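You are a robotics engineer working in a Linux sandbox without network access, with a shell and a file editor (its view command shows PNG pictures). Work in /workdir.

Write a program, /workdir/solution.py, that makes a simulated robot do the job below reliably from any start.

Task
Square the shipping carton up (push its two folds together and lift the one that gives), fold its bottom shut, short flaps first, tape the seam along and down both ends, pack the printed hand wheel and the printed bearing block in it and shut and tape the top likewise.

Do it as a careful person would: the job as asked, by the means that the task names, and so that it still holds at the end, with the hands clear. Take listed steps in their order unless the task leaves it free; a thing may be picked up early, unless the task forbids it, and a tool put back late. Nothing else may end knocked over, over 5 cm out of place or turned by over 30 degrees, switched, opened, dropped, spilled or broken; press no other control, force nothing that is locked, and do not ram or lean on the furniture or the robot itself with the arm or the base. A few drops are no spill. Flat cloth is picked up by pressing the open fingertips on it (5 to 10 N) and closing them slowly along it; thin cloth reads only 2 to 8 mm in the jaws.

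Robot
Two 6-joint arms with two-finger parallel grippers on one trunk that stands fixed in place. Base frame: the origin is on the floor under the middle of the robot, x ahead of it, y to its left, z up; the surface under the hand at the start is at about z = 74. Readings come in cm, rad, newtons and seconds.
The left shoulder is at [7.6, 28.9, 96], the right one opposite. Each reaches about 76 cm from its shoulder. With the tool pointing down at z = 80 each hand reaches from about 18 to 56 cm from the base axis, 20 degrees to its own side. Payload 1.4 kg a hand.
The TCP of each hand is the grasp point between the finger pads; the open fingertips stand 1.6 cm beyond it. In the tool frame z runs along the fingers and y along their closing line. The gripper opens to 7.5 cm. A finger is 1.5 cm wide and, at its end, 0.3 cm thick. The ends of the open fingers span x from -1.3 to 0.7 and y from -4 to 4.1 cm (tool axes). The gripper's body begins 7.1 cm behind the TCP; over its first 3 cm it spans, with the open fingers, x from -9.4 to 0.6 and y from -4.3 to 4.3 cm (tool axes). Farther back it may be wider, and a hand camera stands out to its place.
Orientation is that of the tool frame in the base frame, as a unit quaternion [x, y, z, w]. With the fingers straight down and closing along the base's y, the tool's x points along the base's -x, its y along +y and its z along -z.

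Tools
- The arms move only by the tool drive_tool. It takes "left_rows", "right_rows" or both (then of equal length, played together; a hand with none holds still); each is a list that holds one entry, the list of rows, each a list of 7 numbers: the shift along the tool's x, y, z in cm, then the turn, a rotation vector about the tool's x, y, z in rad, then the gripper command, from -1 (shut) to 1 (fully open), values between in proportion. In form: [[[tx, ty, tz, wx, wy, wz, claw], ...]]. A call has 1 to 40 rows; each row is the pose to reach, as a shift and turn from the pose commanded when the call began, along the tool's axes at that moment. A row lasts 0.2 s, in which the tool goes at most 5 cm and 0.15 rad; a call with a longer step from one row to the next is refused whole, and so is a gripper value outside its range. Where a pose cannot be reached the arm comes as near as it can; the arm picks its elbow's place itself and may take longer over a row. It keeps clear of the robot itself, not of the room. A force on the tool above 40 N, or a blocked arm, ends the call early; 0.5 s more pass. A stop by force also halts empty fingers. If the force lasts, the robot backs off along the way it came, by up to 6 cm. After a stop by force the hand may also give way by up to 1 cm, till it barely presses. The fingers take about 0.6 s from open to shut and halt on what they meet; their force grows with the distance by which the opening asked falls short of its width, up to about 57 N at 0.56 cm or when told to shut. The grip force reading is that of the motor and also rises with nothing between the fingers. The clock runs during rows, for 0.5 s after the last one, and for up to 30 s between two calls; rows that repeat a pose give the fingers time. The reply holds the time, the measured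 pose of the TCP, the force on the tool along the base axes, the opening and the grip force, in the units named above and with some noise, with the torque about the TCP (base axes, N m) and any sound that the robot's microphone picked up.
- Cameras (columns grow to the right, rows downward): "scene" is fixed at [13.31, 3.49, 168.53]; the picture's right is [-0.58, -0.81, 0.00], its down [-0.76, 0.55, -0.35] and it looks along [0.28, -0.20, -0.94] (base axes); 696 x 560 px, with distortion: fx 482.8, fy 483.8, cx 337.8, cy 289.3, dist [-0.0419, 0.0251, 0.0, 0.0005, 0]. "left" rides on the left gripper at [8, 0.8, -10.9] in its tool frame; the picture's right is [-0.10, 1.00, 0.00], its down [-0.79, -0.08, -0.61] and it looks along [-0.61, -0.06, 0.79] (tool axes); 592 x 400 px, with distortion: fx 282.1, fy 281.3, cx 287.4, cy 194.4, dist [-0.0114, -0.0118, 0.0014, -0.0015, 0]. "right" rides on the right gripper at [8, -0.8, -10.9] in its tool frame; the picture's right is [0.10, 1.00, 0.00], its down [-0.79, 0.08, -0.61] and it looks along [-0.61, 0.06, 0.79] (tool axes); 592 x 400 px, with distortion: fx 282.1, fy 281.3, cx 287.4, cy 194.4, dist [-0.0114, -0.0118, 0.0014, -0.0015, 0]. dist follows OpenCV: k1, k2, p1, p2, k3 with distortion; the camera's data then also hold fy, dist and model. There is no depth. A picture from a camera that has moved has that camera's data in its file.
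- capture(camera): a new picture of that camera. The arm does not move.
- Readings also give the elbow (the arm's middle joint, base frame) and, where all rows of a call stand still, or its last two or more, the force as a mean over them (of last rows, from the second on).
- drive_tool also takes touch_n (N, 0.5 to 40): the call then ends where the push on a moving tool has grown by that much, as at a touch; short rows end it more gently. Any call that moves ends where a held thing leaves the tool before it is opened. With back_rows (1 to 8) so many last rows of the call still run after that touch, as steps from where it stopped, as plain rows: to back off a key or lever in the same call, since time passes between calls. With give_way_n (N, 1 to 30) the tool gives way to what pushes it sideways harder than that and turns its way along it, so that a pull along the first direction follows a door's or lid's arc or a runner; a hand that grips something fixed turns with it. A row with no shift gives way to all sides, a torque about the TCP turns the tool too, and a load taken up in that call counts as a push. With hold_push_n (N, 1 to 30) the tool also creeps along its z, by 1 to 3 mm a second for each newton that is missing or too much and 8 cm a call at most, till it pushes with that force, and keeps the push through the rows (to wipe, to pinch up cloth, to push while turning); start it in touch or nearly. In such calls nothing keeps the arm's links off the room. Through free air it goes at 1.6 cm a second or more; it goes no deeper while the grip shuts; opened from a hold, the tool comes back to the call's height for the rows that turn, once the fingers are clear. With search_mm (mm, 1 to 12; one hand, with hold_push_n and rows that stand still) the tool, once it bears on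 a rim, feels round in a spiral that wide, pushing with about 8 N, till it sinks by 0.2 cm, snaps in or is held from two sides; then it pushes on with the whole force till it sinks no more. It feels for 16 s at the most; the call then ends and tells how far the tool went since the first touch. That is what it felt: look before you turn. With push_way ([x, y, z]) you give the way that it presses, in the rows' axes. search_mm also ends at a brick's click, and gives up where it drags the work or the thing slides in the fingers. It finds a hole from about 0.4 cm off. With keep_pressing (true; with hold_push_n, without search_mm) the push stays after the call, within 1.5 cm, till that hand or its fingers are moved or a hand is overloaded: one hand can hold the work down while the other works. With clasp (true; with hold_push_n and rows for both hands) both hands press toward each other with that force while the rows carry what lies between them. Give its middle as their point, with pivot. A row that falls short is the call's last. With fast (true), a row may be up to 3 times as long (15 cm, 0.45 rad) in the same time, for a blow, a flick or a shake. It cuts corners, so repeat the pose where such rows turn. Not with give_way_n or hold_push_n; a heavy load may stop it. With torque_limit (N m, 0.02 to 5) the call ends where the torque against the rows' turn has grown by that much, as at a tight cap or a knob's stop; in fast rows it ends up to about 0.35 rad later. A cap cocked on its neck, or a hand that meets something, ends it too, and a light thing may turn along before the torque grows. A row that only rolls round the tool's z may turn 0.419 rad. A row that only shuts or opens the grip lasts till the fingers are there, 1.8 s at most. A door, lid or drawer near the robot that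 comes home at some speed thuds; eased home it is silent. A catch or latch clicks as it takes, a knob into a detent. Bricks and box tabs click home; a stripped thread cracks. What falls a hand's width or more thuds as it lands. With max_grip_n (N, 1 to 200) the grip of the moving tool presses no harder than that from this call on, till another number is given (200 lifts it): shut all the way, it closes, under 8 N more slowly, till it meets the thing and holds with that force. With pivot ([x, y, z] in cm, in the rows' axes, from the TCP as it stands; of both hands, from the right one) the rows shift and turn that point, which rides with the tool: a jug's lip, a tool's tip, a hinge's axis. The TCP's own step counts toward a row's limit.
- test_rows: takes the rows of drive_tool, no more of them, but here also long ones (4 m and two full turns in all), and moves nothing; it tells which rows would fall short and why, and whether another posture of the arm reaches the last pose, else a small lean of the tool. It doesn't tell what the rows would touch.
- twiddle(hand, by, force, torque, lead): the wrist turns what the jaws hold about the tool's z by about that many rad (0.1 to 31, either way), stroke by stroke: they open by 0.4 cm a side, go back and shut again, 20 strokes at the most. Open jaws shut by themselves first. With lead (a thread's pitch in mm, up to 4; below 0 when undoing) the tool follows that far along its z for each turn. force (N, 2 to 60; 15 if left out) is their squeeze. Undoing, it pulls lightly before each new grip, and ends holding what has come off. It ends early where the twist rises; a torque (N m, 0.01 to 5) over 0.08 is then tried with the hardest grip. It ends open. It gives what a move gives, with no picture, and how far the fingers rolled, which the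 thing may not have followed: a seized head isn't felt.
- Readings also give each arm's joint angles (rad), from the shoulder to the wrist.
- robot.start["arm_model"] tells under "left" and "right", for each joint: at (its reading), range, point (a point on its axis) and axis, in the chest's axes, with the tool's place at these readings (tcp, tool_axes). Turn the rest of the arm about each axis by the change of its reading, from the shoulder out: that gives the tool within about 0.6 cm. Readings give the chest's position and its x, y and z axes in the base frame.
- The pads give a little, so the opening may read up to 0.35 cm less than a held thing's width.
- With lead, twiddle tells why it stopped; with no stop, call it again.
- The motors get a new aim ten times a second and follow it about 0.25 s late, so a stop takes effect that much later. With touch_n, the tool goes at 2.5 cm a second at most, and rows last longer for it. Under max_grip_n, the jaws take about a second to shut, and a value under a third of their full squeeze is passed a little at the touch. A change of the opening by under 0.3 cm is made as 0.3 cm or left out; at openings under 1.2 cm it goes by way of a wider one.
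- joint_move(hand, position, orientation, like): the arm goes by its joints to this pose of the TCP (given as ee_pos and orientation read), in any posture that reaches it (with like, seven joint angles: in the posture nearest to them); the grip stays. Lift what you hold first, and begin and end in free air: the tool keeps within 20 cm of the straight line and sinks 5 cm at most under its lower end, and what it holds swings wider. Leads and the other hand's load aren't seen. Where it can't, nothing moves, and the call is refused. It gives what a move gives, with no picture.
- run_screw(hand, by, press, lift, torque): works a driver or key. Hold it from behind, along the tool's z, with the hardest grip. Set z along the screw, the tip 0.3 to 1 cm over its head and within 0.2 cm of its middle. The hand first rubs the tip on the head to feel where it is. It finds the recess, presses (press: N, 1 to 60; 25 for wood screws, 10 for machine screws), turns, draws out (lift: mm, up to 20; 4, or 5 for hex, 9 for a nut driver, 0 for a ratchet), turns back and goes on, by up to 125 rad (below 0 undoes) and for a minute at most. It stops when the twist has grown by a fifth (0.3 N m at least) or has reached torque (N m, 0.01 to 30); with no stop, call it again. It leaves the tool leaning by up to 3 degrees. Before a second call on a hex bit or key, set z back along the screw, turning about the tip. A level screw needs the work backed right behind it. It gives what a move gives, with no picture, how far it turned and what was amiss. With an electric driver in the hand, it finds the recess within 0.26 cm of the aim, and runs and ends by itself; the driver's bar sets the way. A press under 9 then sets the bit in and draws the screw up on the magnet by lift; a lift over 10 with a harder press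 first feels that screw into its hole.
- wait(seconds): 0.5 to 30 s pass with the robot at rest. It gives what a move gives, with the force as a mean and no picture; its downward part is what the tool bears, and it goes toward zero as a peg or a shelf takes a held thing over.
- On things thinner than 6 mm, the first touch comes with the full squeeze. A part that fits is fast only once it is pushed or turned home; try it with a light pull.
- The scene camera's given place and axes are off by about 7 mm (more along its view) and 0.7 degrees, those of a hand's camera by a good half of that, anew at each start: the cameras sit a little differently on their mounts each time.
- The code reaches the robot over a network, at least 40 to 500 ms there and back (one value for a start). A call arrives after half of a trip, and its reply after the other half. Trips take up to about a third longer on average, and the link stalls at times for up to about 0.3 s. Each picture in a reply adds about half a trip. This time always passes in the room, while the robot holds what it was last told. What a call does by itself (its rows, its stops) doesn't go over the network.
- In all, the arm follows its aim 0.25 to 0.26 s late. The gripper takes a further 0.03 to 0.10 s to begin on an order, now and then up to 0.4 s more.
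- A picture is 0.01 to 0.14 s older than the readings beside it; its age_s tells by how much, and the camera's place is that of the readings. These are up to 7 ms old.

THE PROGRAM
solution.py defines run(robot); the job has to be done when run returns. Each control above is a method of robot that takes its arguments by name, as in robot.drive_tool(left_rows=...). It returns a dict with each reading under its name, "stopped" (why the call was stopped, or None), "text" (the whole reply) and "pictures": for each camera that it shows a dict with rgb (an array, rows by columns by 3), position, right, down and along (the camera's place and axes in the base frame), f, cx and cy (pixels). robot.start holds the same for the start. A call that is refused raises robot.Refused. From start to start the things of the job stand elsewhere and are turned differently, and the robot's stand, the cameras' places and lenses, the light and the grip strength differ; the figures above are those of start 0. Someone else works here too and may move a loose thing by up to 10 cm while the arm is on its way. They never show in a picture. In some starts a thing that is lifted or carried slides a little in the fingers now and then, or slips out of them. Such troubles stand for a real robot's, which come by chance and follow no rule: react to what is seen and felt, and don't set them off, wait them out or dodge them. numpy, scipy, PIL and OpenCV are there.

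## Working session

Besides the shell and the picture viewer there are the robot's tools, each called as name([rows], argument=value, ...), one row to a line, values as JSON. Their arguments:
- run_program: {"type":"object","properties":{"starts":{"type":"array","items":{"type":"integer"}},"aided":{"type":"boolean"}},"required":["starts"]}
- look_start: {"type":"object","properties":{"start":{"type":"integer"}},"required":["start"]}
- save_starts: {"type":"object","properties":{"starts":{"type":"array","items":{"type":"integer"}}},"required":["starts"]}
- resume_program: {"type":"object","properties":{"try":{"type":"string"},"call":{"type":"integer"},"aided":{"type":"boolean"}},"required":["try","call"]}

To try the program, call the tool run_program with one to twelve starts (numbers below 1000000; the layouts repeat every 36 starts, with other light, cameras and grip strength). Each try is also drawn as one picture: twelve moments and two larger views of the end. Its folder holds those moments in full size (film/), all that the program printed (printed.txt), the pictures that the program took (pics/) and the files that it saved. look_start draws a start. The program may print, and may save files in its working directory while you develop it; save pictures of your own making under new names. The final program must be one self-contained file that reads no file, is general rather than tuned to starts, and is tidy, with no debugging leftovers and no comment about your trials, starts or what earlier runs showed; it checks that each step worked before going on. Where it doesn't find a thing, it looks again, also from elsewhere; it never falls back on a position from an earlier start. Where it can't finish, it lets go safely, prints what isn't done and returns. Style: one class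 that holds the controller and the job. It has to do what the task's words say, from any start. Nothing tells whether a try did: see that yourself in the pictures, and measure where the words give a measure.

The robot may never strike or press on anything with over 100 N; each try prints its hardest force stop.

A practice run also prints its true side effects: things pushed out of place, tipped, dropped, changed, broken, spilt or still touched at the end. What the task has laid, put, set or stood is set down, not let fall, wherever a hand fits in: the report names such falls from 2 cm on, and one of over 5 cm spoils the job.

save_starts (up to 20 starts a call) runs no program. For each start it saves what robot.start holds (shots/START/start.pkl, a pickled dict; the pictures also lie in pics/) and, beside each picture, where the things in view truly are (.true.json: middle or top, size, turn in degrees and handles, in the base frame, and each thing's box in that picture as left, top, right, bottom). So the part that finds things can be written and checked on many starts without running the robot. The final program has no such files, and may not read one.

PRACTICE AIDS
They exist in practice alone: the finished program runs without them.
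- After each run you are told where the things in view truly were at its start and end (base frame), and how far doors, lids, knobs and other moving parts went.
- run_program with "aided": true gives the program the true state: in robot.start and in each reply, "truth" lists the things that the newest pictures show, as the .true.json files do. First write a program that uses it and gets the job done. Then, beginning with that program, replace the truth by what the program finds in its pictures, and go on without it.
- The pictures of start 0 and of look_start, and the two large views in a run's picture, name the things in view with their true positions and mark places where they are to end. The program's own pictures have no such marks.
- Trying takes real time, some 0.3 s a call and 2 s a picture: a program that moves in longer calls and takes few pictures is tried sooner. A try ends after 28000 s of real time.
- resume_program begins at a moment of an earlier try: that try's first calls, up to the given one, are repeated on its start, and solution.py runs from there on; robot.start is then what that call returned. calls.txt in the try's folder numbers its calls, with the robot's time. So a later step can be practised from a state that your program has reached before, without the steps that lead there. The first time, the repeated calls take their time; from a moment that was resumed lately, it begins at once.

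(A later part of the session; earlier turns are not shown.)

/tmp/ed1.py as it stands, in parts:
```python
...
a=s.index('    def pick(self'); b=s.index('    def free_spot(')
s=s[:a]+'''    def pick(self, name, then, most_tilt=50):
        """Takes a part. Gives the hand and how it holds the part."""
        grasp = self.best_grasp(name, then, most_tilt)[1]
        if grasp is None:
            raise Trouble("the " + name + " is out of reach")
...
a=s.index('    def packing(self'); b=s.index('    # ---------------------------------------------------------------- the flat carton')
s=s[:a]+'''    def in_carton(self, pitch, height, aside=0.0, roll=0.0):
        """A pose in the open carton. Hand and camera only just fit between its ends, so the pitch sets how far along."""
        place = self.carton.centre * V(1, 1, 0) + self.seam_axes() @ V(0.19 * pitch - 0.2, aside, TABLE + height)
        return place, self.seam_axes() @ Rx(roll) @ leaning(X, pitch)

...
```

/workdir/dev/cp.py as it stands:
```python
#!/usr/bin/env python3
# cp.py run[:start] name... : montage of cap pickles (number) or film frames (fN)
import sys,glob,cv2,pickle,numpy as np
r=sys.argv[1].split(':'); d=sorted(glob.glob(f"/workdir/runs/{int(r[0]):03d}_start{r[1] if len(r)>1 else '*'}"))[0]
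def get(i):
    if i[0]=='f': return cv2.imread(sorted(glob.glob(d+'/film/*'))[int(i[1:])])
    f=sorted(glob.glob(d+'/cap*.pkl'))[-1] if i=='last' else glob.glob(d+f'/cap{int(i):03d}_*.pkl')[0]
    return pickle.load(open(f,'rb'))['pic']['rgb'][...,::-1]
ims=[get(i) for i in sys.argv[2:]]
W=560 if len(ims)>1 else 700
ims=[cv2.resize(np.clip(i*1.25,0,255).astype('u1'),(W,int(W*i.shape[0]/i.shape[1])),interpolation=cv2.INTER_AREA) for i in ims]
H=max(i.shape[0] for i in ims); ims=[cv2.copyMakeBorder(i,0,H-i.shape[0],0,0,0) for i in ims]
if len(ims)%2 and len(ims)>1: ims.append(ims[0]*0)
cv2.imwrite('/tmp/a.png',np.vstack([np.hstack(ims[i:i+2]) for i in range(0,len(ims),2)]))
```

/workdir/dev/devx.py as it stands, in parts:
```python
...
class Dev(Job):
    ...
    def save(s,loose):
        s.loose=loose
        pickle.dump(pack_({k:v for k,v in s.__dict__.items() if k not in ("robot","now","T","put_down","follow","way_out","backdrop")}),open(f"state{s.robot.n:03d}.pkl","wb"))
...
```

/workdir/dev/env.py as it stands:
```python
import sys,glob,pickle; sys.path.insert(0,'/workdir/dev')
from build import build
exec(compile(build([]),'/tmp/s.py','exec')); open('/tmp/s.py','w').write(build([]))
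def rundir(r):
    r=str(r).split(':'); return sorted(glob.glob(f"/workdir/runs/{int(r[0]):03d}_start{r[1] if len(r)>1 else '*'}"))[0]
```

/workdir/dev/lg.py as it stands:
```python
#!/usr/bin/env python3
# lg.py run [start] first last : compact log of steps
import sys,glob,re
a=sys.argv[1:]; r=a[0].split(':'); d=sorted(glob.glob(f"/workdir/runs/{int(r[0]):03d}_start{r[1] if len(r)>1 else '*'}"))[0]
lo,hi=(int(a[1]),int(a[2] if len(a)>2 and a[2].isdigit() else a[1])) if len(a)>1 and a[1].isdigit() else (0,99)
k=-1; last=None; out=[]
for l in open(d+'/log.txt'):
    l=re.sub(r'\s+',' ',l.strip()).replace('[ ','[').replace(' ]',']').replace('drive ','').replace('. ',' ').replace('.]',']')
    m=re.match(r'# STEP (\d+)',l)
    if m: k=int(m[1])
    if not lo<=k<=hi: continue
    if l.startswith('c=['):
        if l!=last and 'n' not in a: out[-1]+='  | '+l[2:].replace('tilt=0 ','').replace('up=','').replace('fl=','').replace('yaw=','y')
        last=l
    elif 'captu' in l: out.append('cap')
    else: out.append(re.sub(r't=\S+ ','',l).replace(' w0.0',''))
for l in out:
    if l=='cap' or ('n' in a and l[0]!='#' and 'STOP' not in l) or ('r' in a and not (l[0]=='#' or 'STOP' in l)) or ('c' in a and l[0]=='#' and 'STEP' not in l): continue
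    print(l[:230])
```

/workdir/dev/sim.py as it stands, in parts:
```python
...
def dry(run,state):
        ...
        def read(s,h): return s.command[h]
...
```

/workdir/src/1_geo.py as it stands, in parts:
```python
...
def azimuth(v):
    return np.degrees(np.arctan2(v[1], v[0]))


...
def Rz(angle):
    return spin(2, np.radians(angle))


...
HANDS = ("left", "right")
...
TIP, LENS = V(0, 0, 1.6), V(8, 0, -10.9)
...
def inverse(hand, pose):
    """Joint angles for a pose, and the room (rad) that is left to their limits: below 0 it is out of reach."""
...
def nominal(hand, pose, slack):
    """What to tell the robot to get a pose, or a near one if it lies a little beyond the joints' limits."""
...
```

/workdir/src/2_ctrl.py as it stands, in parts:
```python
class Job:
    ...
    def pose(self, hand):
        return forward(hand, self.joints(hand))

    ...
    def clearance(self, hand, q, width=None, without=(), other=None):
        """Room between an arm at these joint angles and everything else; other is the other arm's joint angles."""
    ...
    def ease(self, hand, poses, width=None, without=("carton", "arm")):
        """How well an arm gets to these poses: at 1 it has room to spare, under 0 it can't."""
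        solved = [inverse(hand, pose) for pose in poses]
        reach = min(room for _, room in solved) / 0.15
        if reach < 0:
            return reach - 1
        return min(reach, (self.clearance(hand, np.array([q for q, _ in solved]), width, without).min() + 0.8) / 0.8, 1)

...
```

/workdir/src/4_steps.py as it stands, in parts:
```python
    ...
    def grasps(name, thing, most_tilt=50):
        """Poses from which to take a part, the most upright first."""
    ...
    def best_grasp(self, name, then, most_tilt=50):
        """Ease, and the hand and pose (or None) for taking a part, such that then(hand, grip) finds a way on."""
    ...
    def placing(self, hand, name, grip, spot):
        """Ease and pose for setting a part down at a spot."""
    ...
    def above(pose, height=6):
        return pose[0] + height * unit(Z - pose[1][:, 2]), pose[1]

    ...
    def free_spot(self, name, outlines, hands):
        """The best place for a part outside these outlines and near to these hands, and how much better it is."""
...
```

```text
truly, parts that move: shipping carton back bottom flap turns from 90 (shut) to 0 (open) degrees: 0 at the start, -7.3 to 90.4 on the way, 90 at the end; shipping carton front bottom flap turns from 90 (shut) to 0 (open) degrees: 0 at the start, -0.6 to 90.6 on the way, 90 at the end; shipping carton left bottom flap turns from 90 (shut) to 0 (open) degrees: 0 at the start, 0 to 159.5 on the way, 89.8 at the end; shipping carton back wall turns from 90 (shut) to 0 (open) degrees: 178 at the start, 45 to 178 on the way, 91.9 at the end; shipping carton left wall turns from 90 (shut) to 0 (open) degrees: 2 at the start, 2 to 135 on the way, 88.1 at the end; shipping carton back top flap turns from 90 (shut) to 0 (open) degrees: 0 at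 the start, -0.6 to 90.5 on the way, 90.5 at the end; shipping carton front top flap turns from 90 (shut) to 0 (open) degrees: 0 at the start, -0.7 to 90.5 on the way, 90.5 at the end; shipping carton left top flap turns from 90 (shut) to 0 (open) degrees: 0 at the start, -7.1 to 158.1 on the way, 96.1 at the end
T13 pack the wheel @284: the wheel was moved pack>pick>see_close
END None calls 458 t 1267 err [-0.6 -0.4]
Done: the carton is packed and taped.

start 321: the program ran to its end; ended at 1178 s after 454 calls; force stops 0; side effects: none; picture: runs/121_start321/film.png
truly, at the start (base frame, cm): shipping carton middle [35.1, 2.4, 74.2], turned -77.0 degrees; printed hand wheel middle [36.1, 21.6, 75.5], turned 172.0 degrees; shipping carton inside top [31.0, 1.4, 81.8], turned -77.0 degrees; printed bearing block middle [46.0, 24.4, 75.7], turned 140.0 degrees; shipping carton front bottom flap middle [26.7, 0.4, 74.2], turned to 0.0 degrees (shut 90.0, open 0.0); shipping carton left bottom flap middle [26.4, 3.4, 74.8], turned to 0.0 degrees (shut 90.0, open 0.0); shipping carton back bottom flap middle [30.1, -14.2, 75.1], turned to 0.0 degrees (shut 90.0, open 0.0); shipping carton left wall middle [34.5, 5.3, 74.8], turned to 2.0 degrees (shut 90.0, open 0.0); shipping carton back wall middle [38.5, -12.2, 75.1], turned to 178.0 degrees (shut 90.0, open 0.0); shipping carton front top flap middle [43.5, 4.3, 74.2], turned to 0.0 degrees (shut 90.0, open 0.0); shipping carton left top flap middle [42.5, 7.2, 74.8], turned to 0.0 degrees (shut 90.0, open 0.0); shipping carton back top flap middle [46.9, -10.3, 75.1], turned to 0.0 degrees (shut 90.0, open 0.0); carton leaflet middle [65.8, 1.4, 87.3], turned -100.0 degrees; red tape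 gun middle [38.7, -41.5, 76.9], turned 9.0 degrees
truly, at the end (base frame, cm): shipping carton middle [33.7, -15.2, 79.0], turned 138.0 degrees; printed hand wheel middle [37.6, -11.1, 75.9], turned -22.0 degrees; shipping carton inside top [38.9, -9.5, 74.8], turned 138.0 degrees; printed bearing block middle [41.5, -7.0, 76.3], turned -42.0 degrees; red tape gun middle [38.3, -41.4, 76.9], turned 9.0 degrees; stepper driver middle [36.5, -54.0, 75.1], turned 82.0 degrees; stepper driver middle [43.9, -54.0, 75.1], turned -5.0 degrees; stepper driver middle [32.7, -59.5, 75.1], turned -90.0 degrees; stepper driver middle [40.2, -59.5, 75.1], turned -98.0 degrees; stepper driver middle [47.7, -59.5, 75.1], turned 100.0 degrees; shipping carton left wall middle [46.7, -16.6, 79.0], turned to 89.0 degrees (shut 90.0, open 0.0); shipping carton front top flap middle [36.3, -12.3, 83.8], turned to 90.5 degrees (shut 90.0, open 0.0); shipping carton left top flap middle [43.8, -14.0, 83.2], turned to 93.2 degrees (shut 90.0, open 0.0); shipping carton front bottom flap middle [36.3, -12.3, 74.2], turned to 90.0 degrees (shut 90.0, open 0.0); control unit middle [43.2, -76.0, 78.6], turned -90.0 degrees; shipping carton back top flap middle [41.3, -6.4, 83.8], turned to 90.6 degrees (shut 90.0, open 0.0)
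truly, parts that move: shipping carton front bottom flap turns from 90 (shut) to 0 (open) degrees: 0 at the start, -0.9 to 90.5 on the way, 90 at the end; shipping carton left bottom flap turns from 90 (shut) to 0 (open) degrees: 0 at the start, 0 to 158.4 on the way, 89.8 at the end; shipping carton back bottom flap turns from 90 (shut) to 0 (open) degrees: 0 at the start, -3.9 to 90.6 on the way, 90.1 at the end; shipping carton left wall turns from 90 (shut) to 0 (open) degrees: 2 at the start, 2 to 135 on the way, 89 at the end; shipping carton back wall turns from 90 (shut) to 0 (open) degrees: 178 at the start, 45 to 178 on the way, 90.9 at the end; shipping carton front top flap turns from 90 (shut) to 0 (open) degrees: 0 at the start, -1.8 to 90.5 on the way, 90.5 at the end; shipping carton left top flap turns from 90 (shut) to 0 (open) degrees: 0 at the start, -2.4 to 142 on the way, 93.2 at the end; shipping carton back top flap turns from 90 (shut) to 0 (open) degrees: 0 at the start, -0.3 to 90.6 on the way, 90.6 at the end
T18 tape the top @353: stopped in row 7 (right hand): the held thing left the tool; the commanded  tape>lift_gun
T19 tape the top @433: the right arm was held back tape>leave_seam
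END None calls 454 t 1178 err [-0.4 -0. ]
Done: the carton is packed and taped.

start 322: the program ran to its end; ended at 1224 s after 446 calls; force stops 0; side effects: none; picture: runs/121_start322/film.png
truly, at the start (base frame, cm): shipping carton middle [48.2, -20.5, 74.2], turned -90.0 degrees; printed hand wheel middle [37.2, 2.3, 75.5], turned 176.0 degrees; shipping carton inside top [44.0, -20.5, 81.8], turned -90.0 degrees; printed bearing block middle [55.1, -5.3, 75.7], turned -33.0 degrees; shipping carton back bottom flap middle [39.6, -35.5, 75.1], turned to 0.0 degrees (shut 90.0, open 0.0); shipping carton front bottom flap middle [39.6, -20.5, 74.2], turned to 0.0 degrees (shut 90.0, open 0.0); shipping carton left bottom flap middle [40.0, -17.5, 74.8], turned to 0.0 degrees (shut 90.0, open 0.0); shipping carton back wall middle [48.2, -35.5, 75.1], turned to 178.0 degrees (shut 90.0, open 0.0); shipping carton left wall middle [48.2, -17.5, 74.8], turned to 2.0 degrees (shut 90.0, open 0.0); shipping carton back top flap middle [56.8, -35.5, 75.1], turned to 0.0 degrees (shut 90.0, open 0.0); shipping carton front top flap middle [56.8, -20.5, 74.2], turned to 0.0 degrees (shut 90.0, open 0.0); shipping carton left top flap middle [56.4, -17.5, 74.8], turned to 0.0 degrees (shut 90.0, open 0.0); red tape gun middle [51.6, -59.1, 76.9], turned 10.0 degrees; carton leaflet middle [81.6, -30.0, 87.3], turned -90.0 degrees
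truly, at the end (base frame, cm): shipping carton middle [49.1, 4.4, 79.0], turned -19.0 degrees; shipping carton inside top [46.7, -2.8, 74.8], turned -19.0 degrees; printed bearing block middle [44.3, 1.7, 76.4], turned 160.0 degrees; red tape gun middle [51.1, -58.9, 76.9], turned 10.0 degrees; stepper driver middle [46.5, -74.0, 75.1], turned 82.0 degrees; stepper driver middle [53.9, -74.0, 75.1], turned -5.0 degrees; stepper driver middle [42.7, -79.5, 75.1], turned -90.0 degrees; stepper driver middle [50.2, -79.5, 75.1], turned -98.0 degrees; stepper driver middle [57.7, -79.5, 75.1], turned 100.0 degrees; control unit middle [53.2, -96.0, 78.6], turned -90.0 degrees
truly, parts that move: shipping carton back bottom flap turns from 90 (shut) to 0 (open) degrees: 0 at the start, -6.3 to 90.7 on the way, 90 at the end; shipping carton front bottom flap turns from 90 (shut) to 0 (open) degrees: 0 at the start, -0.4 to 90.6 on the way, 90 at the end; shipping carton left bottom flap turns from 90 (shut) to 0 (open) degrees: 0 at the start, -0.7 to 158.1 on the way, 89.7 at the end; shipping carton back wall turns from 90 (shut) to 0 (open) degrees: 178 at the start, 45 to 178 on the way, 90.2 at the end; shipping carton left wall turns from 90 (shut) to 0 (open) degrees: 2 at the start, 2 to 135 on the way, 89.8 at the end; shipping carton back top flap turns from 90 (shut) to 0 (open) degrees: 0 at the start, -0.7 to 90.6 on the way, 90.5 at the end; shipping carton front top flap turns from 90 (shut) to 0 (open) degrees: 0 at the start, -0.7 to 90.6 on the way, 90.6 at the end; shipping carton left top flap turns from 90 (shut) to 0 (open) degrees: 0 at the start, -7.5 to 155.8 on the way, 95 at the end
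END None calls 446 t 1223 err [-0.   0.1]
Done: the carton is packed and taped.
```

```bash
cd /workdir; sed -n 1,215p src/4_steps.py
```

```text
    # ---------------------------------------------------------------- the wheel and the block

    @staticmethod
    def grasps(name, thing, most_tilt=50):
        """Poses from which to take a part, the most upright first."""
        found = []
        yaws = [(thing.yaw + flip + skew, abs(skew)) for flip in (0, 180) for skew in (0, -20, 20)]
        for (yaw, skew), pitch, roll, along in product(
                yaws if name == "block" else [(yaw, 0) for yaw in range(-150, 151, 15)],
                (0, 15, -15, 30, -30, 40, 48), (0, 12, -12), (0, -2.2) if name == "block" else (0,)):
            tilt = np.hypot(pitch, roll)
            if tilt <= most_tilt:
                place = thing.centre * V(1, 1, 0) + (TABLE + 0.9 + abs(roll) / 20) * Z
                place = place + along * heading(thing.yaw) * np.sign(cos(yaw - thing.yaw))
                R = Rz(yaw) @ Ry(-pitch) @ Rx(roll) @ DOWN
                place = place + (R[:, 2] * V(1, 1, 0)) * 0.8
                cost = abs(pitch) + 2 * abs(roll) + skew - 8 * along + (name == "wheel") * abs(yaw) / 30
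                found.append((cost, (place - R @ TIP, R)))
        return [pose for _, pose in sorted(found, key=lambda grasp: grasp[0])]

    def best_grasp(self, name, then, most_tilt=50):
        """Ease, and the hand and pose (or None) for taking a part, such that then(hand, grip) finds a way on."""
        thing, best = self.things[name], (0, None)
        for pose, hand in product(self.grasps(name, thing, most_tilt), HANDS):
            if inverse(hand, pose)[1] > 0.02:
                ease = self.ease(hand, [pose, self.above(pose)], 7.5, (name, "arm"))
                ease *= 0.5 ** sum(by == hand and max(apart(pose, other) / V(3, 0.5)) < 1
                                   for by, other in self.failed_grasps)
                if ease > best[0]:
                    ease = min(ease, then(hand, self.in_hand(thing, pose))[0])
                best = top_rated(best, (ease, (hand, pose)))
                if ease >= 0.7:
                    break
        return best

    @staticmethod
    def in_hand(thing, pose):
        """A thing's middle and axes in the tool's axes."""
        return pose[1].T @ (thing.centre - pose[0]), pose[1].T @ Rz(thing.yaw)

    def placing(self, hand, name, grip, spot):
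        """Ease and pose for setting a part down at a spot."""
        middle, axes = grip
        radial = azimuth(spot - SHOULDER * V(1, -SIDE[hand], 1)) - azimuth(axes[1]) + 90
        options = []
        for off in (0, -25, 25, -50, 50):
            R = Rz(radial + off) @ axes.T
            down = (spot + 0.2 * Z - R @ middle, R)
            options.append((self.ease(hand, [down, self.above(down)], 7, (name, "arm")) - abs(off) / 500, down))
        return top_rated(options)

    @staticmethod
    def above(pose, height=6):
        return pose[0] + height * unit(Z - pose[1][:, 2]), pose[1]

    def pick(self, name, then, most_tilt=50):
        """Takes a part. Gives the hand and how it holds the part."""
        grasp = self.best_grasp(name, then, most_tilt)[1]
        if grasp is None:
            raise Trouble("the " + name + " is out of reach")
        (hand, pose), planned = grasp, self.things[name]
        self.failed_grasps.append(grasp)
        self.give_room(hand)
        self.travel({hand: (*self.above(pose), 7.5)})
        thing = self.see_close(hand, name)
        turn = Rz(thing.yaw - planned.yaw)
        pose = (thing.centre + turn @ (pose[0] - planned.centre), turn @ pose[1])
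        grip = self.take(hand, name, thing, pose, thing.centre)
        self.failed_grasps.pop()
        self.follow({hand: [self.above(pose, 3.2)]})
        return hand, grip

    def take(self, hand, name, thing, pose, spot):
        """Shuts the fingers on a part and gives how they hold it. After a trouble it is to be set down at the spot."""
        self.follow({hand: [(*self.above(pose, 4), 7.5), pose]}, speed=1.5)
        del self.things[name]
        if self.grip(0, hand, force=25) < 0.6:
            self.follow({hand: [(*pose, 7.5), self.above(pose)]})
            raise Trouble("the fingers missed the " + name)
        grip = self.in_hand(thing, pose)
        self.load[hand] = np.array([[*grip[0], 1.2]])
        self.put_down[hand] = lambda: self.set_down(hand, name, grip, spot)
        return grip

    def free_spot(self, name, outlines, hands):
        """The best place for a part outside these outlines and near to these hands, and how much better it is."""
        spots = np.array([self.things[name].centre] + [
            (x, y, TABLE + SIZE[name][2] / 2) for x in np.arange(self.edge + 3.5, 62, 1)
            for y in np.arange(self.side - 3.5, -35, -1) if x < self.foot(y) - 4 or y > self.leaflet.centre[1] + 28])
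        hulls = [cv2.convexHull(np.float32(outline[..., :2]).reshape(-1, 2))
                 for outline in outlines + [panels(self.carton)]]
        room = np.array([min(-cv2.pointPolygonTest(hull, tuple(spot[:2]), True) for hull in hulls) for spot in spots])
        room -= SIZE[name][0] / 2
        for ball in np.vstack([thing_balls(other, thing) for other, thing in self.things.items() if other != name]):
            room[1:] = np.minimum(room[1:], np.linalg.norm(spots[1:] - ball[:3], axis=1) - ball[3] - 3.5)
        far = sum(np.maximum(np.hypot(spots[:, 0] - 6, spots[:, 1] - 30 * SIDE[hand]) - 54, 0) for hand in hands)
        brink = np.maximum(5.5 - np.minimum(spots[:, 0] - self.edge, self.side - spots[:, 1]), 0)
        merit = np.minimum(room, 2.5) - 0.25 * (far + np.maximum(29 - spots[:, 0], 0)) - 0.3 * brink
        best = 1 + np.argmax((merit - 0.01 * np.linalg.norm(spots - spots[0], axis=1))[1:])
        return spots[best], merit[best] - merit[0]

    def store(self, name, spot):
        hand, grip = self.pick(name, lambda hand, grip: self.placing(hand, name, grip, spot))
        self.set_down(hand, name, grip, spot)

    def set_down(self, hand, name, grip, spot):
        load, self.load[hand] = self.load[hand], None
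        pose = self.placing(hand, name, grip, spot)[1]
        self.load[hand] = load
        self.travel({hand: self.above(pose, 3.2)}, speed=2)
        self.follow({hand: [pose]}, speed=1.2)
        self.let_go(hand, name)
        self.things[name] = Thing(spot, azimuth(pose[1] @ grip[1][:, 0]))
        self.follow({hand: [self.above(pose)]}, hold=0)

    def let_go(self, hand, name):
        if self.now[hand + "_width"] < 0.6:
            raise Trouble("the " + name + " slipped out")
        self.grip(min(self.now[hand + "_width"] + 1.6, 7.5), hand)
        self.load[hand] = None
        del self.put_down[hand]

    def clear_away(self, outlines):
        """Moves the parts that lie within these outlines or far off."""
        for name in sorted(set(PARTS) & set(self.things), key=lambda part: -self.things[part].centre[0]):
            spot, gain = self.free_spot(name, outlines, ("left",))
            if gain > 1.3:
                self.store(name, spot)

    def in_carton(self, pitch, height, aside=0.0, roll=0.0):
        """A pose in the open carton. Hand and camera just fit between its ends, so the pitch sets how far along."""
        place = self.carton.centre * V(1, 1, 0) + self.seam_axes() @ V(0.19 * pitch - 0.2, aside, TABLE + height)
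        return place, self.seam_axes() @ Rx(roll) @ leaning(X, pitch)

    def way_in(self, pitch):
        pitch = min(pitch, 20)
        return [(self.in_carton(pitch, 22)[0], self.in_carton(pitch + 12, 22)[1]), self.in_carton(pitch, 13)]

    def enter(self, hand, over, inside):
        def leave():
            self.follow({hand: [inside, over[:2]] if self.tip(hand)[2] < inside[0][2] else [over[:2]]}, hold=0)
        self.travel({hand: over}, speed=3)
        self.check_carton()
        self.way_out[hand] = leave
        self.follow({hand: [inside]}, speed=1.5, hold=0)

    def packing(self, hand, name, grip, pitches=(0, 8, 15, 20)):
        """Ease and poses for setting a part on the carton's floor: the block by one wall, the wheel by the other."""
        (middle, axes), options = grip, []
        for pitch in pitches:
            place, R = self.in_carton(pitch, 2 * BOARD + 0.3, *((-3.2, -11) if name == "block" else (2.2, 11)))
            poses = self.way_in(pitch) + [(place + (np.abs((R @ axes)[2]) @ SIZE[name] / 2 - (R @ middle)[2]) * Z, R)]
            level = np.degrees(np.arccos(min((poses[1][1] @ axes)[2, 2], 1)))
            options.append((self.ease(hand, poses, 3.0, ("carton", "arm", name)) - pitch / 200 - level / 150, poses))
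        return top_rated(options)

    def pack(self, name):
        def then(hand, grip):
            return self.packing(hand, name, grip)
        direct, spot = self.best_grasp(name, then, 33)[0], self.free_spot(name, [], HANDS)[0]
        if direct < min(0.5, self.best_grasp(name, lambda hand, grip: self.placing(hand, name, grip, spot))[0]):
            self.store(name, spot)
        hand, grip = self.pick(name, then, 33)
        over, inside, down = then(hand, grip)[1]
        self.enter(hand, over, inside)
        self.lay_in(hand, name, [down])

    def lay_in(self, hand, name, way):
        self.follow({hand: way}, speed=1.2)
        if apart(self.reading(hand), way[-1])[0] > 2.5:
            raise Trouble("the " + name + " does not go into the carton")
        self.let_go(hand, name)
        self.packed.add(name)
        self.way_out.pop(hand)()
        self.find(name)

    def repack(self, name):
        """Takes up a part that has fallen into the carton and sets it in its place."""
        def grasp():
            along, aside, _ = (self.things[name].centre - self.carton.centre) @ self.seam_axes()
            pitch, aside = np.clip((along + 0.2) / 0.19, 0, 35), np.clip(aside, -3.3, 3.3)
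            place, R = self.in_carton(pitch, 2 * BOARD + 0.5 + abs(aside) / 6 + TIP[2] * cos(pitch), aside, 3.6 * aside)
            return pitch, (place + np.clip(along, -1.5, 0) * heading(self.long_axis()), R)
        (pitch, pose), spot = grasp(), self.free_spot(name, [], HANDS)[0]
        over, inside = self.way_in(pitch)
        hand = max(HANDS[::-1], key=lambda hand: self.ease(hand, [over, inside, pose], 7.5, ("carton", "arm", name)))
        self.give_room(hand)
        self.enter(hand, (*over, 6), inside)
        self.see_close(hand, name)
        pitch, pose = grasp()
        thing = Thing(V(*pose[0][:2], TABLE + 2 * BOARD + SIZE[name][2] / 2), self.long_axis())
        place, R = self.packing(hand, name, self.take(hand, name, thing, pose, spot), [pitch])[1][2]
        self.lay_in(hand, name, [self.above(pose, 4), (place + 4 * Z, R), (place, R)])

    def leave_fallen(self, name):
        print("Not done: the", name, "fell into the carton and could not be taken up and set down there.")
        del self.things[name]
        self.packed.add(name)

    # ---------------------------------------------------------------- the flat carton

    def plan_stands(self):
        """Chooses where the carton stands to be taped, bottom up and top up: a place and a yaw for each."""
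        found, things, self.things = self.carton, self.things, {}
        self.load["right"] = self.gun_load(GUN_HOLD, GUN_GRIP)
        least = min(max(self.gun_pose(self.gun_home, DOWN)[0][1] + 29, -15), self.side - 12)
        for top in (False, True):
            def stand(x, y, yaw):
                self.carton = resting((x, y), Rz(yaw) @ (np.eye(3) if top else BOTTOM_UP), 90, (90, 90, 90 * top, 0))
            options, best = [], (-99, None)
            for x, y, yaw in product(max(self.edge + 11.5, 39) + np.arange(0, 7, 1.5),
                                     np.arange(least, min(6, self.side - 11), 2), range(-40, -10, 3)):
                stand(x, y, yaw)
                q, reach = self.gun_joints(FAR_WAY + NEAR_WAY)
                room = self.clearance("right", q, 2.2, ("carton", "arm")).min()
```

```bash
cd /workdir && python3 dev/lg.py 121:312 0 2 | cut -c1-200 | head -70; ls runs/121_start312/cap* | xargs -n1 basename | head -20 | tr '\n' ' '
```

```text
# STEP 0 find the things call 0
[1] r10 [18 -50.7 98] F[0.7 -1.3 0.5] w7.51
[3] l15 [35.8 -1.9 94.3] F[-1 1.4 -0.3]  | [53.2 -23 74.7] +b y-0 sh=3 0 0 0 -0|0 0 0 -
[4] wait t=11.8
# SIGHT [0.2 -4.6 3.6] [-4.5 -1.9 1.5] mis0.12
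[6] l7 [35.3 -18.9 87] F[-2.8 5.2 -0.3]
[7] wait t=17.9
# SIGHT [-0.5 -2.5 0.3] [-0.7 0.1 0.5] mis0.02
[9] l12 [49.3 3.9 95.1] F[-1.6 0.5 -1]
[10] wait t=25.5
# SIGHT [0.4 -2.4 0.6] [-0.2 0.1 -0.8] mis0.10
[12] l18 [29.9 49.6 97.1] F[1.3 1.8 1.7]  | [53.2 -23.2 74.5] +b y0 sh=3 - - - -|- - - -
[13] r12 [42.6 -22.9 96.3] F[-3 0.5 -0.9]  | [53.2 -23 74.7] +b y-0 sh=3 0 0 0 -0|0 0 0 -
[14] wait t=37.9
cap  | [53.2 -23.1 74.7] +b y0 sh=2 0 0 0 -|0 0 0 -
# SIGHT [0 -1.8 -0] [0.2 -1.7 1.7] mis0.03
[16] r8 [35.5 -39.4 94.4] F[3.3 -1.6 0.6]
[17] wait t=44.5
cap  | [53.2 -23 74.6] +b y0 sh=2 0 0 0 -0|0 - 0 -0
# SIGHT [0.1 -2.2 -0.3] [-0.7 -0.9 -0.7] mis0.02
[19] r12 [35.1 -12.6 100.3] F[-2.7 -1.3 -1.6]  | [53.2 -23 74.6] +b y-0 sh=3 0 0 0 -0|0 0 0 -0
[20] wait t=51.6
cap  | [53.2 -23.1 74.7] +b y0 sh=2 0 0 0 -|0 0 0 -
# SIGHT [-0.3 -2.3 -0.4] [0.3 0.1 0.2] mis0.03
cap  | [53.2 -23.1 74.7] +b y-0 sh=2 0 0 0 -|0 0 0 -
[23] r12 [28.2 -53 98] F[-1.1 1.1 -1.1]  | [53.2 -23.2 74.5] +b y0 sh=2 - - - -|- - - -
# PLAN edge 34.5 side 15.25 leaflet [76.8 -25.5 74] 0 lens [-12 2.9] slack [-0 -0.4 -0.1 5.6 1.1 -2.2] [-0 0.3 0 0.8 0.2 1.7] st 46,-9,-28 48,1,-16
# STEP 1 open the flat carton call 25
[26] l18 [63.3 2.1 84] F[-2 1.2 0.6] w7.51  | [53.2 -23.1 74.7] +b y0 sh=2 0 0 0 -|0 0 0 -
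# CLOSE block [68.4 -0.5 75.7] -48 [0.2 0.2 0]
[28] l6 [65.6 0.8 78.5] F[-3.2 2.1 0.4] w7.51
[29] l5 [65.6 0.9 78.4] F[1.4 -0.1 0.2]
[30] l5 [63.5 2.1 83.6] F[3.8 -1.9 -0.4] w7.48
# T1 open the flat carton @30: the fingers missed the block open_up>make_room>clear_away>store>pick
# LOOSE
[31] wait t=82.0
[32] l8 [46.3 18.6 87.1] F[-4 0.9 -0.3] w7.48  | [53.2 -23.1 74.7] +b y-0 sh=2 0 0 0 -|0 0 - -
# SEEN c=[53.2 -23.1 74.4] up=+b yaw=0 tilsh=2 fl=0 0 0 0|0 0 0 0 mis0.02 ERR [0 0] 0 sh-0
[34] l7 [46.7 41.5 87.4] F[-1.1 -0.4 0] w7.48  | [53.2 -23.2 74.5] +b y0 sh=2 - - - -|- - - -
# STEP 2 open the flat carton call 35
[36] l13 [64.5 2.1 83.9] F[4.8 -2.6 -1.2] w7.48  | [53.2 -23.1 74.7] +b y0 sh=2 0 0 0 -|0 0 0 -
# CLOSE block [69.6 0.2 75.7] -55 [0.1 0.2 0]
[38] l6 [67 1.4 78.5] F[-4.5 2.2 1] w7.48
[39] l5 [66.9 1.5 78.2] F[3.2 -1.3 -0.2]
[40] l5 [64.4 2.5 83.4] F[4.1 -2 -1.3] w7.45
# T2 open the flat carton @40: the fingers missed the block open_up>make_room>clear_away>store>pick
# LOOSE
[41] wait t=105.1
[42] l9 [46.4 18.6 86] F[3.5 -0.2 0.1] w7.45  | [53.2 -23.1 74.7] +b y-0 sh=2 0 0 0 -|0 0 - -
# SEEN c=[53.2 -23.1 74.4] up=+b yaw=0 tilsh=2 fl=0 0 0 0|0 0 0 0 mis0.02 ERR [0 0] 0 sh-0
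[44] l7 [46.8 41.6 86.2] F[-1.4 0.5 -0.6] w7.45  | [53.2 -23.2 74.5] +b y0 sh=2 - - - -|- - - -
cap002_scene.pkl cap005_left.pkl cap008_left.pkl cap011_left.pkl cap015_right.pkl cap018_right.pkl cap021_right.pkl cap022_scene.pkl cap024_scene.pkl cap025_scene.pkl cap027_left.pkl cap033_scene.pkl cap035_scene.pkl cap037_left.pkl cap043_scene.pkl cap045_scene.pkl cap047_scene.pkl cap049_scene.pkl cap051_scene.pkl cap053_scene.pkl xargs: basename: terminated by signal 13
```

```bash
cd /workdir && python3 dev/cp.py 121:312 25 27 33 37; grep -n "^\[2[6-9]\]\|^\[3[0-9]\]" runs/121_start312/log.txt | cut -c1-200 | head -20; ls runs/121_start312/film; cat dev/devx.py | head -90
```

```text
58:[26] drive t=69.5 l18 [63.3  2.1 84. ] F[-2.   1.2  0.6] w7.51 
60:[27] captu t=None 
63:[28] drive t=72.4 l6 [65.6  0.8 78.5] F[-3.2  2.1  0.4] w7.51 
65:[29] drive t=77.7 l5 [65.6  0.9 78.4] F[ 1.4 -0.1  0.2] w0.0 
67:[30] drive t=80.1 l5 [63.5  2.1 83.6] F[ 3.8 -1.9 -0.4] w7.48 
71:[31] wait t=82.0 
73:[32] drive t=84.6 l8 [46.3 18.6 87.1] F[-4.   0.9 -0.3] w7.48 
75:[33] captu t=None 
78:[34] drive t=88.2 l7 [46.7 41.5 87.4] F[-1.1 -0.4  0. ] w7.48 
80:[35] captu t=None 
83:[36] drive t=92.5 l13 [64.5  2.1 83.9] F[ 4.8 -2.6 -1.2] w7.48 
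85:[37] captu t=None 
88:[38] drive t=95.5 l6 [67.   1.4 78.5] F[-4.5  2.2  1. ] w7.48 
90:[39] drive t=100.8 l5 [66.9  1.5 78.2] F[ 3.2 -1.3 -0.2] w0.0 
00_0s.png
01_16s.png
02_43s.png
03_58s.png
04_78s.png
05_89s.png
06_108s.png
07_118s.png
08_128s.png
09_138s.png
10_150s.png
11_160s.png
import pickle, base64, time, traceback
from scipy.optimize import least_squares
np.set_printoptions(precision=1, suppress=True, linewidth=200)
NAMES={"block":"printed bearing block","wheel":"printed hand wheel","gun":"red tape gun"}
class Spy:
    def __init__(s,robot,job): s.r=robot; s.start=robot.start if not CFG.get('state') else {**robot.start,'pictures':{'scene':{'position':(0,0,0)}}}; s.Refused=robot.Refused; s.n=CFG.get("call",0); s.job=job
    def __getattr__(s,k):
        f=getattr(s.r,k)
        def g(**a):
            r=f(**a); s.n+=1; s.job.spy(k,a,r); return r
        return g
def things_of(r):
    t=r.get("truth"); t=t["things"] if isinstance(t,dict) else t
    return {x["name"]:x for x in t or []}
LAST=[2.0]
def true_carton(T,guess):
    obs=[]
    for k,w in enumerate(("front","left","back","right")):
        n="shipping carton"+("" if w=="front" else f" {w} wall")
        if n in T: obs.append((k,0,V(*T[n]["centre"])))
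        for e,end in ((-1,"bottom"),(1,"top")):
            n=f"shipping carton {w} {end} flap"
            if n in T: obs.append((k,e,V(*T[n]["pivot"])))
    if len(obs)<5:
        if "shipping carton" not in T or "shipping carton inside" not in T: return None
        f=V(*T["shipping carton"]["centre"]); v=V(*T["shipping carton inside"]["top"])-f; a=-heading(T["shipping carton"]["yaw"])
        if abs(v@a)>1.5: return None
        R=Rot.align_vectors([a,unit(v)],[X,unit(V(0,7.6,-4.2))],weights=[1,5])[0].as_matrix(); sh=LAST[0]
        return Carton(f+SHORT*R@V(-cos(sh),sin(sh),0),R,sh,np.full((2,4),np.nan))
    ang={w:T.get(f"shipping carton {w} wall",{}).get("now") for w in ("left","right","back")}
    sh=[a if w!="back" else 180-a for w,a in ang.items() if a is not None]
    def res(x,R0):
        R=Rot.from_rotvec(x[3:6]).as_matrix()@R0; d=V(-cos(x[6]),sin(x[6]),0)
        W=[-SHORT*d,LONG*X,SHORT*d,-LONG*X]
        return np.r_[np.concatenate([x[:3]+R@(W[k]+e*(4.8-.4*(k%2))*Z)-p for k,e,p in obs]),[(x[6]-s)*.3 for s in sh]]
    m=np.mean([o[2] for o in obs],0)
    fits=[(least_squares(res,np.r_[m,0,0,0,sh[0] if sh else 90],args=(R0,)),R0) for R0 in ([guess.axes,guess.axes@Rz(180)] if guess else [LYING,Rz(90)@LYING,Rz(-90)@LYING])]
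    f,R0=min(fits,key=lambda f:f[0].cost); x=f.x
    fl=np.array([[T.get(f"shipping carton {w} {end} flap",{}).get("now",np.nan) for w in ("front","left","back","right")] for end in ("bottom","top")])
    LAST[0]=x[6]
    return Carton(x[:3],Rot.from_rotvec(x[3:6]).as_matrix()@R0,x[6],fl)
def show(c):
    k=np.argmax(abs(c.axes[2])); tilt=np.degrees(np.arccos(min(1,abs(c.axes[2,k]))))
    return f"c={c.centre} up={'+-'[int(c.axes[2,k]<0)]}{'abt'[k]} yaw={azimuth(c.axes[:,2 if k<2 else 0]):.0f} tilt={tilt:.0f} sh={c.shear:.0f} fl="+"|".join(" ".join("-" if np.isnan(v) else f"{v:.0f}" for v in r) for r in np.reshape(c.flaps,(2,-1)))
def pack_(v):
    return ("C",tuple(v)) if isinstance(v,Carton) else ("T",tuple(v)) if isinstance(v,Thing) else {k:pack_(x) for k,x in v.items()} if isinstance(v,dict) else v
def unpack_(v):
    if isinstance(v,tuple) and len(v)==2 and isinstance(v[0],str): return (Carton if v[0]=="C" else Thing)(*v[1])
    return {k:unpack_(x) for k,x in v.items()} if isinstance(v,dict) else v
_sg=sighting
def sighting(view,carton):
    c=_sg(view,carton); open("log.txt","a").write(f"  # SIGHT {c.centre-carton.centre} {np.degrees(Rot.from_matrix(c.axes@carton.axes.T).as_rotvec())} mis{misfit(view,c):.2f}\n"); return c
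class Dev(Job):
    def __init__(s,robot):
        s.T={}; s.flaps=np.zeros((2,4)); s.tag=""; s.k=-1; s.loose=False; s.errs=[]
        super().__init__(Spy(robot,s)); s.T=things_of(robot.start)
        if CFG.get("state"): s.__dict__.update(unpack_(pickle.loads(base64.b64decode(CFG["state"])))); LAST[0]=s.carton.shear if s.carton else 2; s.tries=Counter(s.tries); s.overhead=unit(s.eye-MIDDLE)[2]>0.35
    def spy(s,k,a,r):
        if "truth" in r: s.T=things_of(r)
        line=f"[{s.robot.n}] {k[:5]} t={r.get('time_s')}"
        if k=="drive_tool":
            for h in HANDS:
                if h+"_rows" in a: line+=f" {h[0]}{len(a[h+'_rows'][0])} {V(*r[h+'_ee_pos'])} F{V(*r[h+'_wrist_force'])} w{r[h+'_width']}"
        line+=" "+" ".join(l for l in r["text"].split("\n") if "heard" in l)+(" STOP "+r["stopped"][:120] if r.get("stopped") else "")
        if k=="joint_move": line+=" JOINT "+str(V(*r[a["hand"]+"_ee_pos"]))+str(V(*a["position"]))
        if "reach" in r["text"]: line+="\n  # TEXT "+" ".join(l for l in r["text"].split("\n") if "reach" in l)[:400]
        c=true_carton(s.T,s.carton) if s.carton else None
        if c: line+="\n        "+show(c); s.flaps=np.where(np.isnan(c.flaps),s.flaps,c.flaps)
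        open("log.txt","a").write(line+"\n")
    def play(s,rows,**o):
        c=CFG.get("chunk")
        if not c or "travel" in [t.name for t in traceback.extract_stack()[-3:]]: return super().play(rows,**o)
        for i in range(0,max(map(len,rows.values())),c): super().play({h:r[i:i+c] for h,r in rows.items()},**o)
    def note(s,*a):
        open("log.txt","a").write("  # "+" ".join(map(str,a))+"\n")
    def capture(s,camera):
        v=super().capture(camera)
        pickle.dump(dict(pic=s.now["pictures"][camera],truth=s.T,true=(lambda c:c and tuple(c))(true_carton(s.T,s.carton)),flaps=s.flaps,tag=s.tag,k=s.k,q={h:s.joints(h) for h in HANDS},read={h:s.read(h) for h in HANDS},aim=dict(s.command),slack=dict(s.slack),width={h:s.now[h+"_width"] for h in HANDS},load=s.load,carton=s.carton and tuple(s.carton),things={n:tuple(t) for n,t in s.things.items()},lens=s.lens_error,taped=s.taped),open(f"cap{s.robot.n:03d}_{camera}.pkl","wb"))
        return v
    def true_thing(s,name):
        t=s.T.get(NAMES[name]); return t and Thing(V(*t["centre"]),t["yaw"])
    def see_carton(s):
        want=s.carton; v=super().see_carton(); c=true_carton(s.T,s.carton); x=""
        if c: x=f"ERR {(s.carton.centre-c.centre)[:2]} {np.degrees(apart(c,s.carton)[1]):.0f} sh{wrap(s.carton.shear-c.shear):.0f}"; s.errs.append((s.carton.centre-c.centre)[:2])
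        for n,t in s.things.items():
            u=s.true_thing(n)
            if u and np.linalg.norm((u.centre-t.centre)[:2])>1: x+=f" {n}{(t.centre-u.centre)[:2]}"
        s.note("SEEN",show(s.carton),f"mis{misfit(v,s.carton):.2f}",x); return v
    def see_close(s,hand,name):
        t=super().see_close(hand,name); u=s.true_thing(name); s.note("CLOSE",name,t.centre,round(t.yaw),u and (t.centre-u.centre)); return t
```

View /tmp/a.png

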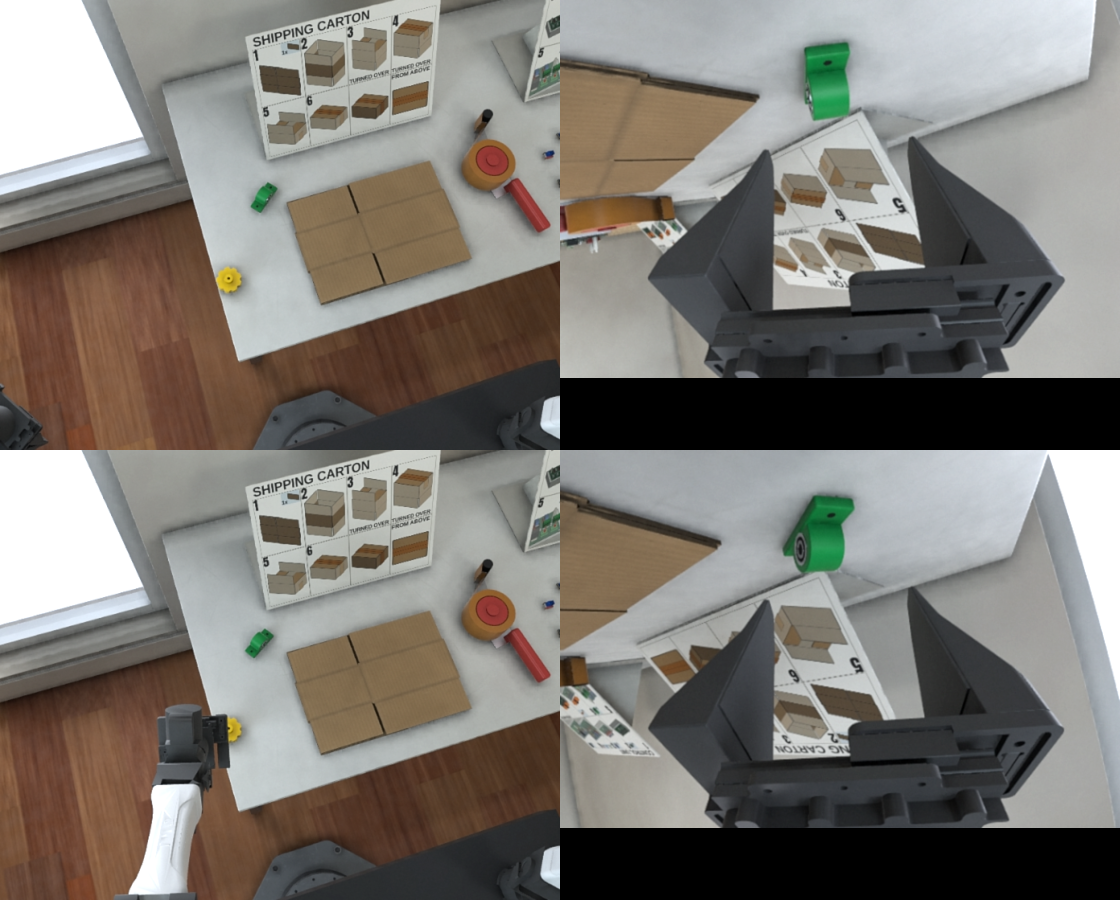

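```bash
cd /workdir && cat dev/sim.py | head -50; sed -n 90,140p dev/devx.py; python3 - <<'EOF'
from PIL import Image
im=Image.open('/workdir/runs/121_start312/film/04_78s.png'); print(im.size)
im.save('/tmp/a.png')
EOF
```

```text
# offline dry run of a job step with an ideal arm
exec(open('/workdir/dev/env.py').read())
def dry(run,state):
    st=unpack_(pickle.load(open(rundir(run)+f'/state{state:03d}.pkl','rb')))
    class Dry(Job):
        def read(s,h): return s.command[h]
        def play(s,rows,**o):
            s.log.append(rows)
            for h,r in rows.items(): s.command[h]=nominal(h,r[-1][0],s.slack[h]); s.width[h]=r[-1][1]
        def grip(s,w,*hs,force=0):
            for h in hs: s.width[h]=w
            return 2
        def wait(s,t): pass
        def check_carton(s): pass
        def capture(s,c): return None
    j=Dry.__new__(Dry); j.__dict__.update(st); j.log=[]; j.put_down={}; j.way_out={}; j.backdrop=None; j.tries=Counter(j.tries)
    return j
        t=super().see_close(hand,name); u=s.true_thing(name); s.note("CLOSE",name,t.centre,round(t.yaw),u and (t.centre-u.centre)); return t
    def roll(s,place,pitch,force=(0,0,0),*a,**k):
        d=super().roll(place,pitch,force,*a,**k); g=s.T.get(NAMES["gun"]); c=true_carton(s.T,s.carton); x=""
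        if g and c:
            G=s.pose("right")[1]@GUN_HOLD.T; az=s.long_axis()+wrap(azimuth(c.axes[:,0])-s.long_axis(),180)
            x=(V(*g["centre"])+G@ROLLER-c.centre-4.98*Z)@Rz(az)
            x[1]+=14.15*cos(pitch)*sin(wrap(g["yaw"]-azimuth(G[:,0]),180))*(pitch<80)
        s.note("ROLL",place,round(pitch),V(*force),"read",s.roller()+s.offset,"true~",x,"off",s.offset,"RIP"*d,"SNAP" if "snap" in s.heard else "")
        return d
    def twist(s):
        f=s.follow
        def g(*a,**k): f(*a,**k); s.note("TIPS",round(s.tip("left")[1]-s.tip("right")[1],1))
        s.follow=g
        try: super().twist()
        finally: del s.follow
    def feel(s,*a):
        super().feel(*a); s.note("FEEL",s.offset)
    def plan_stands(s):
        super().plan_stands(); s.note("PLAN edge",s.edge,"side",s.side,"leaflet",s.leaflet.centre,round(s.leaflet.yaw),"lens",s.lens_error[2:],"slack",*np.degrees(list(s.slack.values())),"st",*[f"{p[0]:.0f},{p[1]:.0f},{y}" for p,y in s.stands.values()])
    def save(s,loose):
        s.loose=loose
        pickle.dump(pack_({k:v for k,v in s.__dict__.items() if k not in ("robot","now","T","put_down","follow","way_out","backdrop")}),open(f"state{s.robot.n:03d}.pkl","wb"))
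    def next_step(s):
        s.save(False); step=super().next_step()
        if step is None or CFG.get("stop","\0").replace("_"," ") in step[0] or CFG.get("steps",999)<=0:
            print("END",step and step[0],"calls",s.robot.n,"t",round(s.now["time_s"]),"err",np.median(s.errs,0) if s.errs else ""); return None
        if "steps" in CFG: CFG["steps"]-=1
        s.k+=1; s.tag=step[0]; s.note("STEP",s.k,s.tag,"call",s.robot.n); return step
    def let_loose(s):
        s.save(True); s.note("LOOSE"); super().let_loose()
    def attempt(s,*actions):
        def wrapped(a):
            def f():
                try: a()
                except (Trouble,s.robot.Refused) as e:
                    tb=traceback.extract_tb(e.__traceback__); m=f"T{s.k} {s.tag[:22]} @{s.robot.n}: {str(e)[:75]} "+">".join(t.name for t in tb[1:-1] if t.name not in("play","follow","<lambda>"))
                    print(m); s.note(m); raise
            return f
        return super().attempt(*map(wrapped,actions))
def run(robot):
    job=globals()[CFG.get("cls","Dev")](robot)
    if job.loose:
        for h in HANDS:
            if job.load[h] is not None: job.put_down[h]=lambda: None
        any(job.attempt(job.let_loose,job.see_carton,job.find_missing) for _ in range(3))
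    job.run()
(640, 400)
```

View /tmp/a.png

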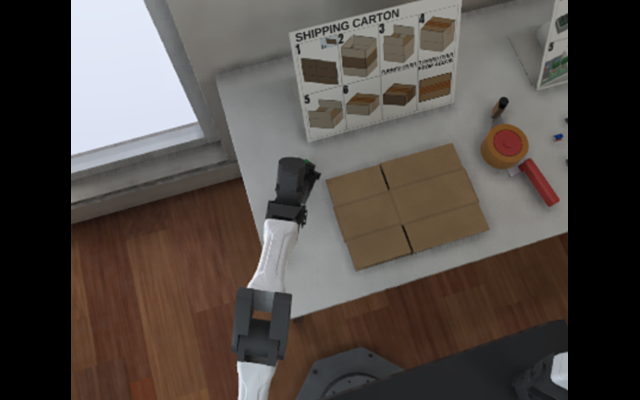

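```bash
cd /workdir && cat > dev/e68.py <<'EOF'
exec(open('/workdir/dev/sim.py').read())
j=dry('121:312',25)
name='block'; th=j.things[name]; print(th)
spot_,g=j.free_spot(name,[],('left',)); print(spot_,g)
e,(hand,pose)=j.best_grasp(name,lambda h,g:j.placing(h,name,g,spot_))
print(e,hand,pose[0],pose[1][:,2],'tilt',np.degrees(np.arccos(-pose[1][2,2])),'tip',pose[0]+pose[1]@TIP,'rel',(pose[0]+pose[1]@TIP-th.centre)@Rz(th.yaw))
print('cmd',nominal(hand,pose,j.slack[hand])[0],'q',inverse(hand,pose), j.clearance(hand,inverse(hand,pose)[0],7.5,(name,'arm')))
print('cmd above',nominal(hand,j.above(pose),j.slack[hand])[0])
for p in j.grasps(name,th):
  for h in HANDS:
    q,r=inverse(h,p)
    if r>-0.02: print(h,round(r,2),'tilt %.0f'%np.degrees(np.arccos(-p[1][2,2])),(p[0]+p[1]@TIP-th.centre)@Rz(th.yaw),'yaw',round(azimuth(p[1][:,2])),'ease %.2f'%j.ease(h,[p,j.above(p)],7.5,(name,'arm')))
EOF
python3 dev/e68.py; grep -l "block" runs/*_start{24,60,96,132,168,204}/log.txt 2>/dev/null | tail -5 | while read f; do echo $f; grep -A4 -m1 "CLOSE block" $f | grep -v "^   *c=" | cut -c1-150;  grep -m1 PLAN $f; done
```

```text
Thing(centre=array([68.2, -0.7, 75.7]), yaw=np.float64(-49.912742495661256))
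[52.   1.8 75.7] 4.957114887757577
1.0 left [66.3  1.3 76.5] [ 0.6 -0.4 -0.7] tilt 49.117607890900004 tip [67.3  0.6 75.5] rel [-1.6  0.2 -0.2]
cmd [65.4  0.7 78.4] q (array([ 0.4,  1.3,  0.8,  0.2,  1.5, -0.3]), np.float64(0.2142387646356049)) 0.24728850603121355
cmd above [63.4  2.1 83.8]
left 0.04 tilt 48 [-1.6  0.  -0.8] yaw -50 ease 0.25
left 0.01 tilt 49 [ 0.6  0.2 -0.2] yaw -34 ease 0.10
left 0.17 tilt 48 [-1.6  0.2 -0.8] yaw -30 ease 0.68
left 0.21 tilt 49 [-1.6  0.2 -0.2] yaw -34 ease 1.00
left 0.07 tilt 49 [-1.6 -0.  -0.2] yaw -54 ease 0.48
left 0.16 tilt 49 [-1.7  0.4 -0.2] yaw -14 ease 1.00
left 0.08 tilt 49 [-1.6  0.  -0.2] yaw -46 ease 0.56
runs/111_start132/log.txt
  # CLOSE block [61.2  5.3 75.7] -48 [0.8 0.  0. ]
[33] drive t=71.3 l6 [60.3  5.1 77.6] F[-5.1  2.8 -0.4] w7.49 
[34] drive t=75.3 l5 [60.5  5.  77.7] F[ 4.2 -1.3  2.1] w2.69 
  # PLAN edge 34.5 side 15.25 leaflet [ 77.  -25.6  74. ] 0 lens [-3.5  1.4] slack [ 0.1 -0.1 -0.2  5.7  1.6 -1.2] [-0.1  0.6  0.3  0.4  0.3  1.5] st 46,-9,-28 48,1,-16
runs/112_start132/log.txt
  # CLOSE block [68.8 -0.8 75.7] -49 [ 0.6 -0.1  0. ]
[28] drive t=60.6 l6 [66.2  0.7 78.2] F[-5.4  2.2  1.2] w7.49 
[29] drive t=64.6 l5 [66.   0.7 77.9] F[ 4.  -1.3 -0.5] w2.69 
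  # PLAN edge 34.5 side 15.25 leaflet [ 77.  -25.7  74. ] 0 lens [-3.5  1.4] slack [ 0.2 -0.1 -0.2  5.7  1.6 -1.3] [-0.1  0.9  0.3 -0.   0.3  1.7] st 46,-9,-28 48,1,-16
```

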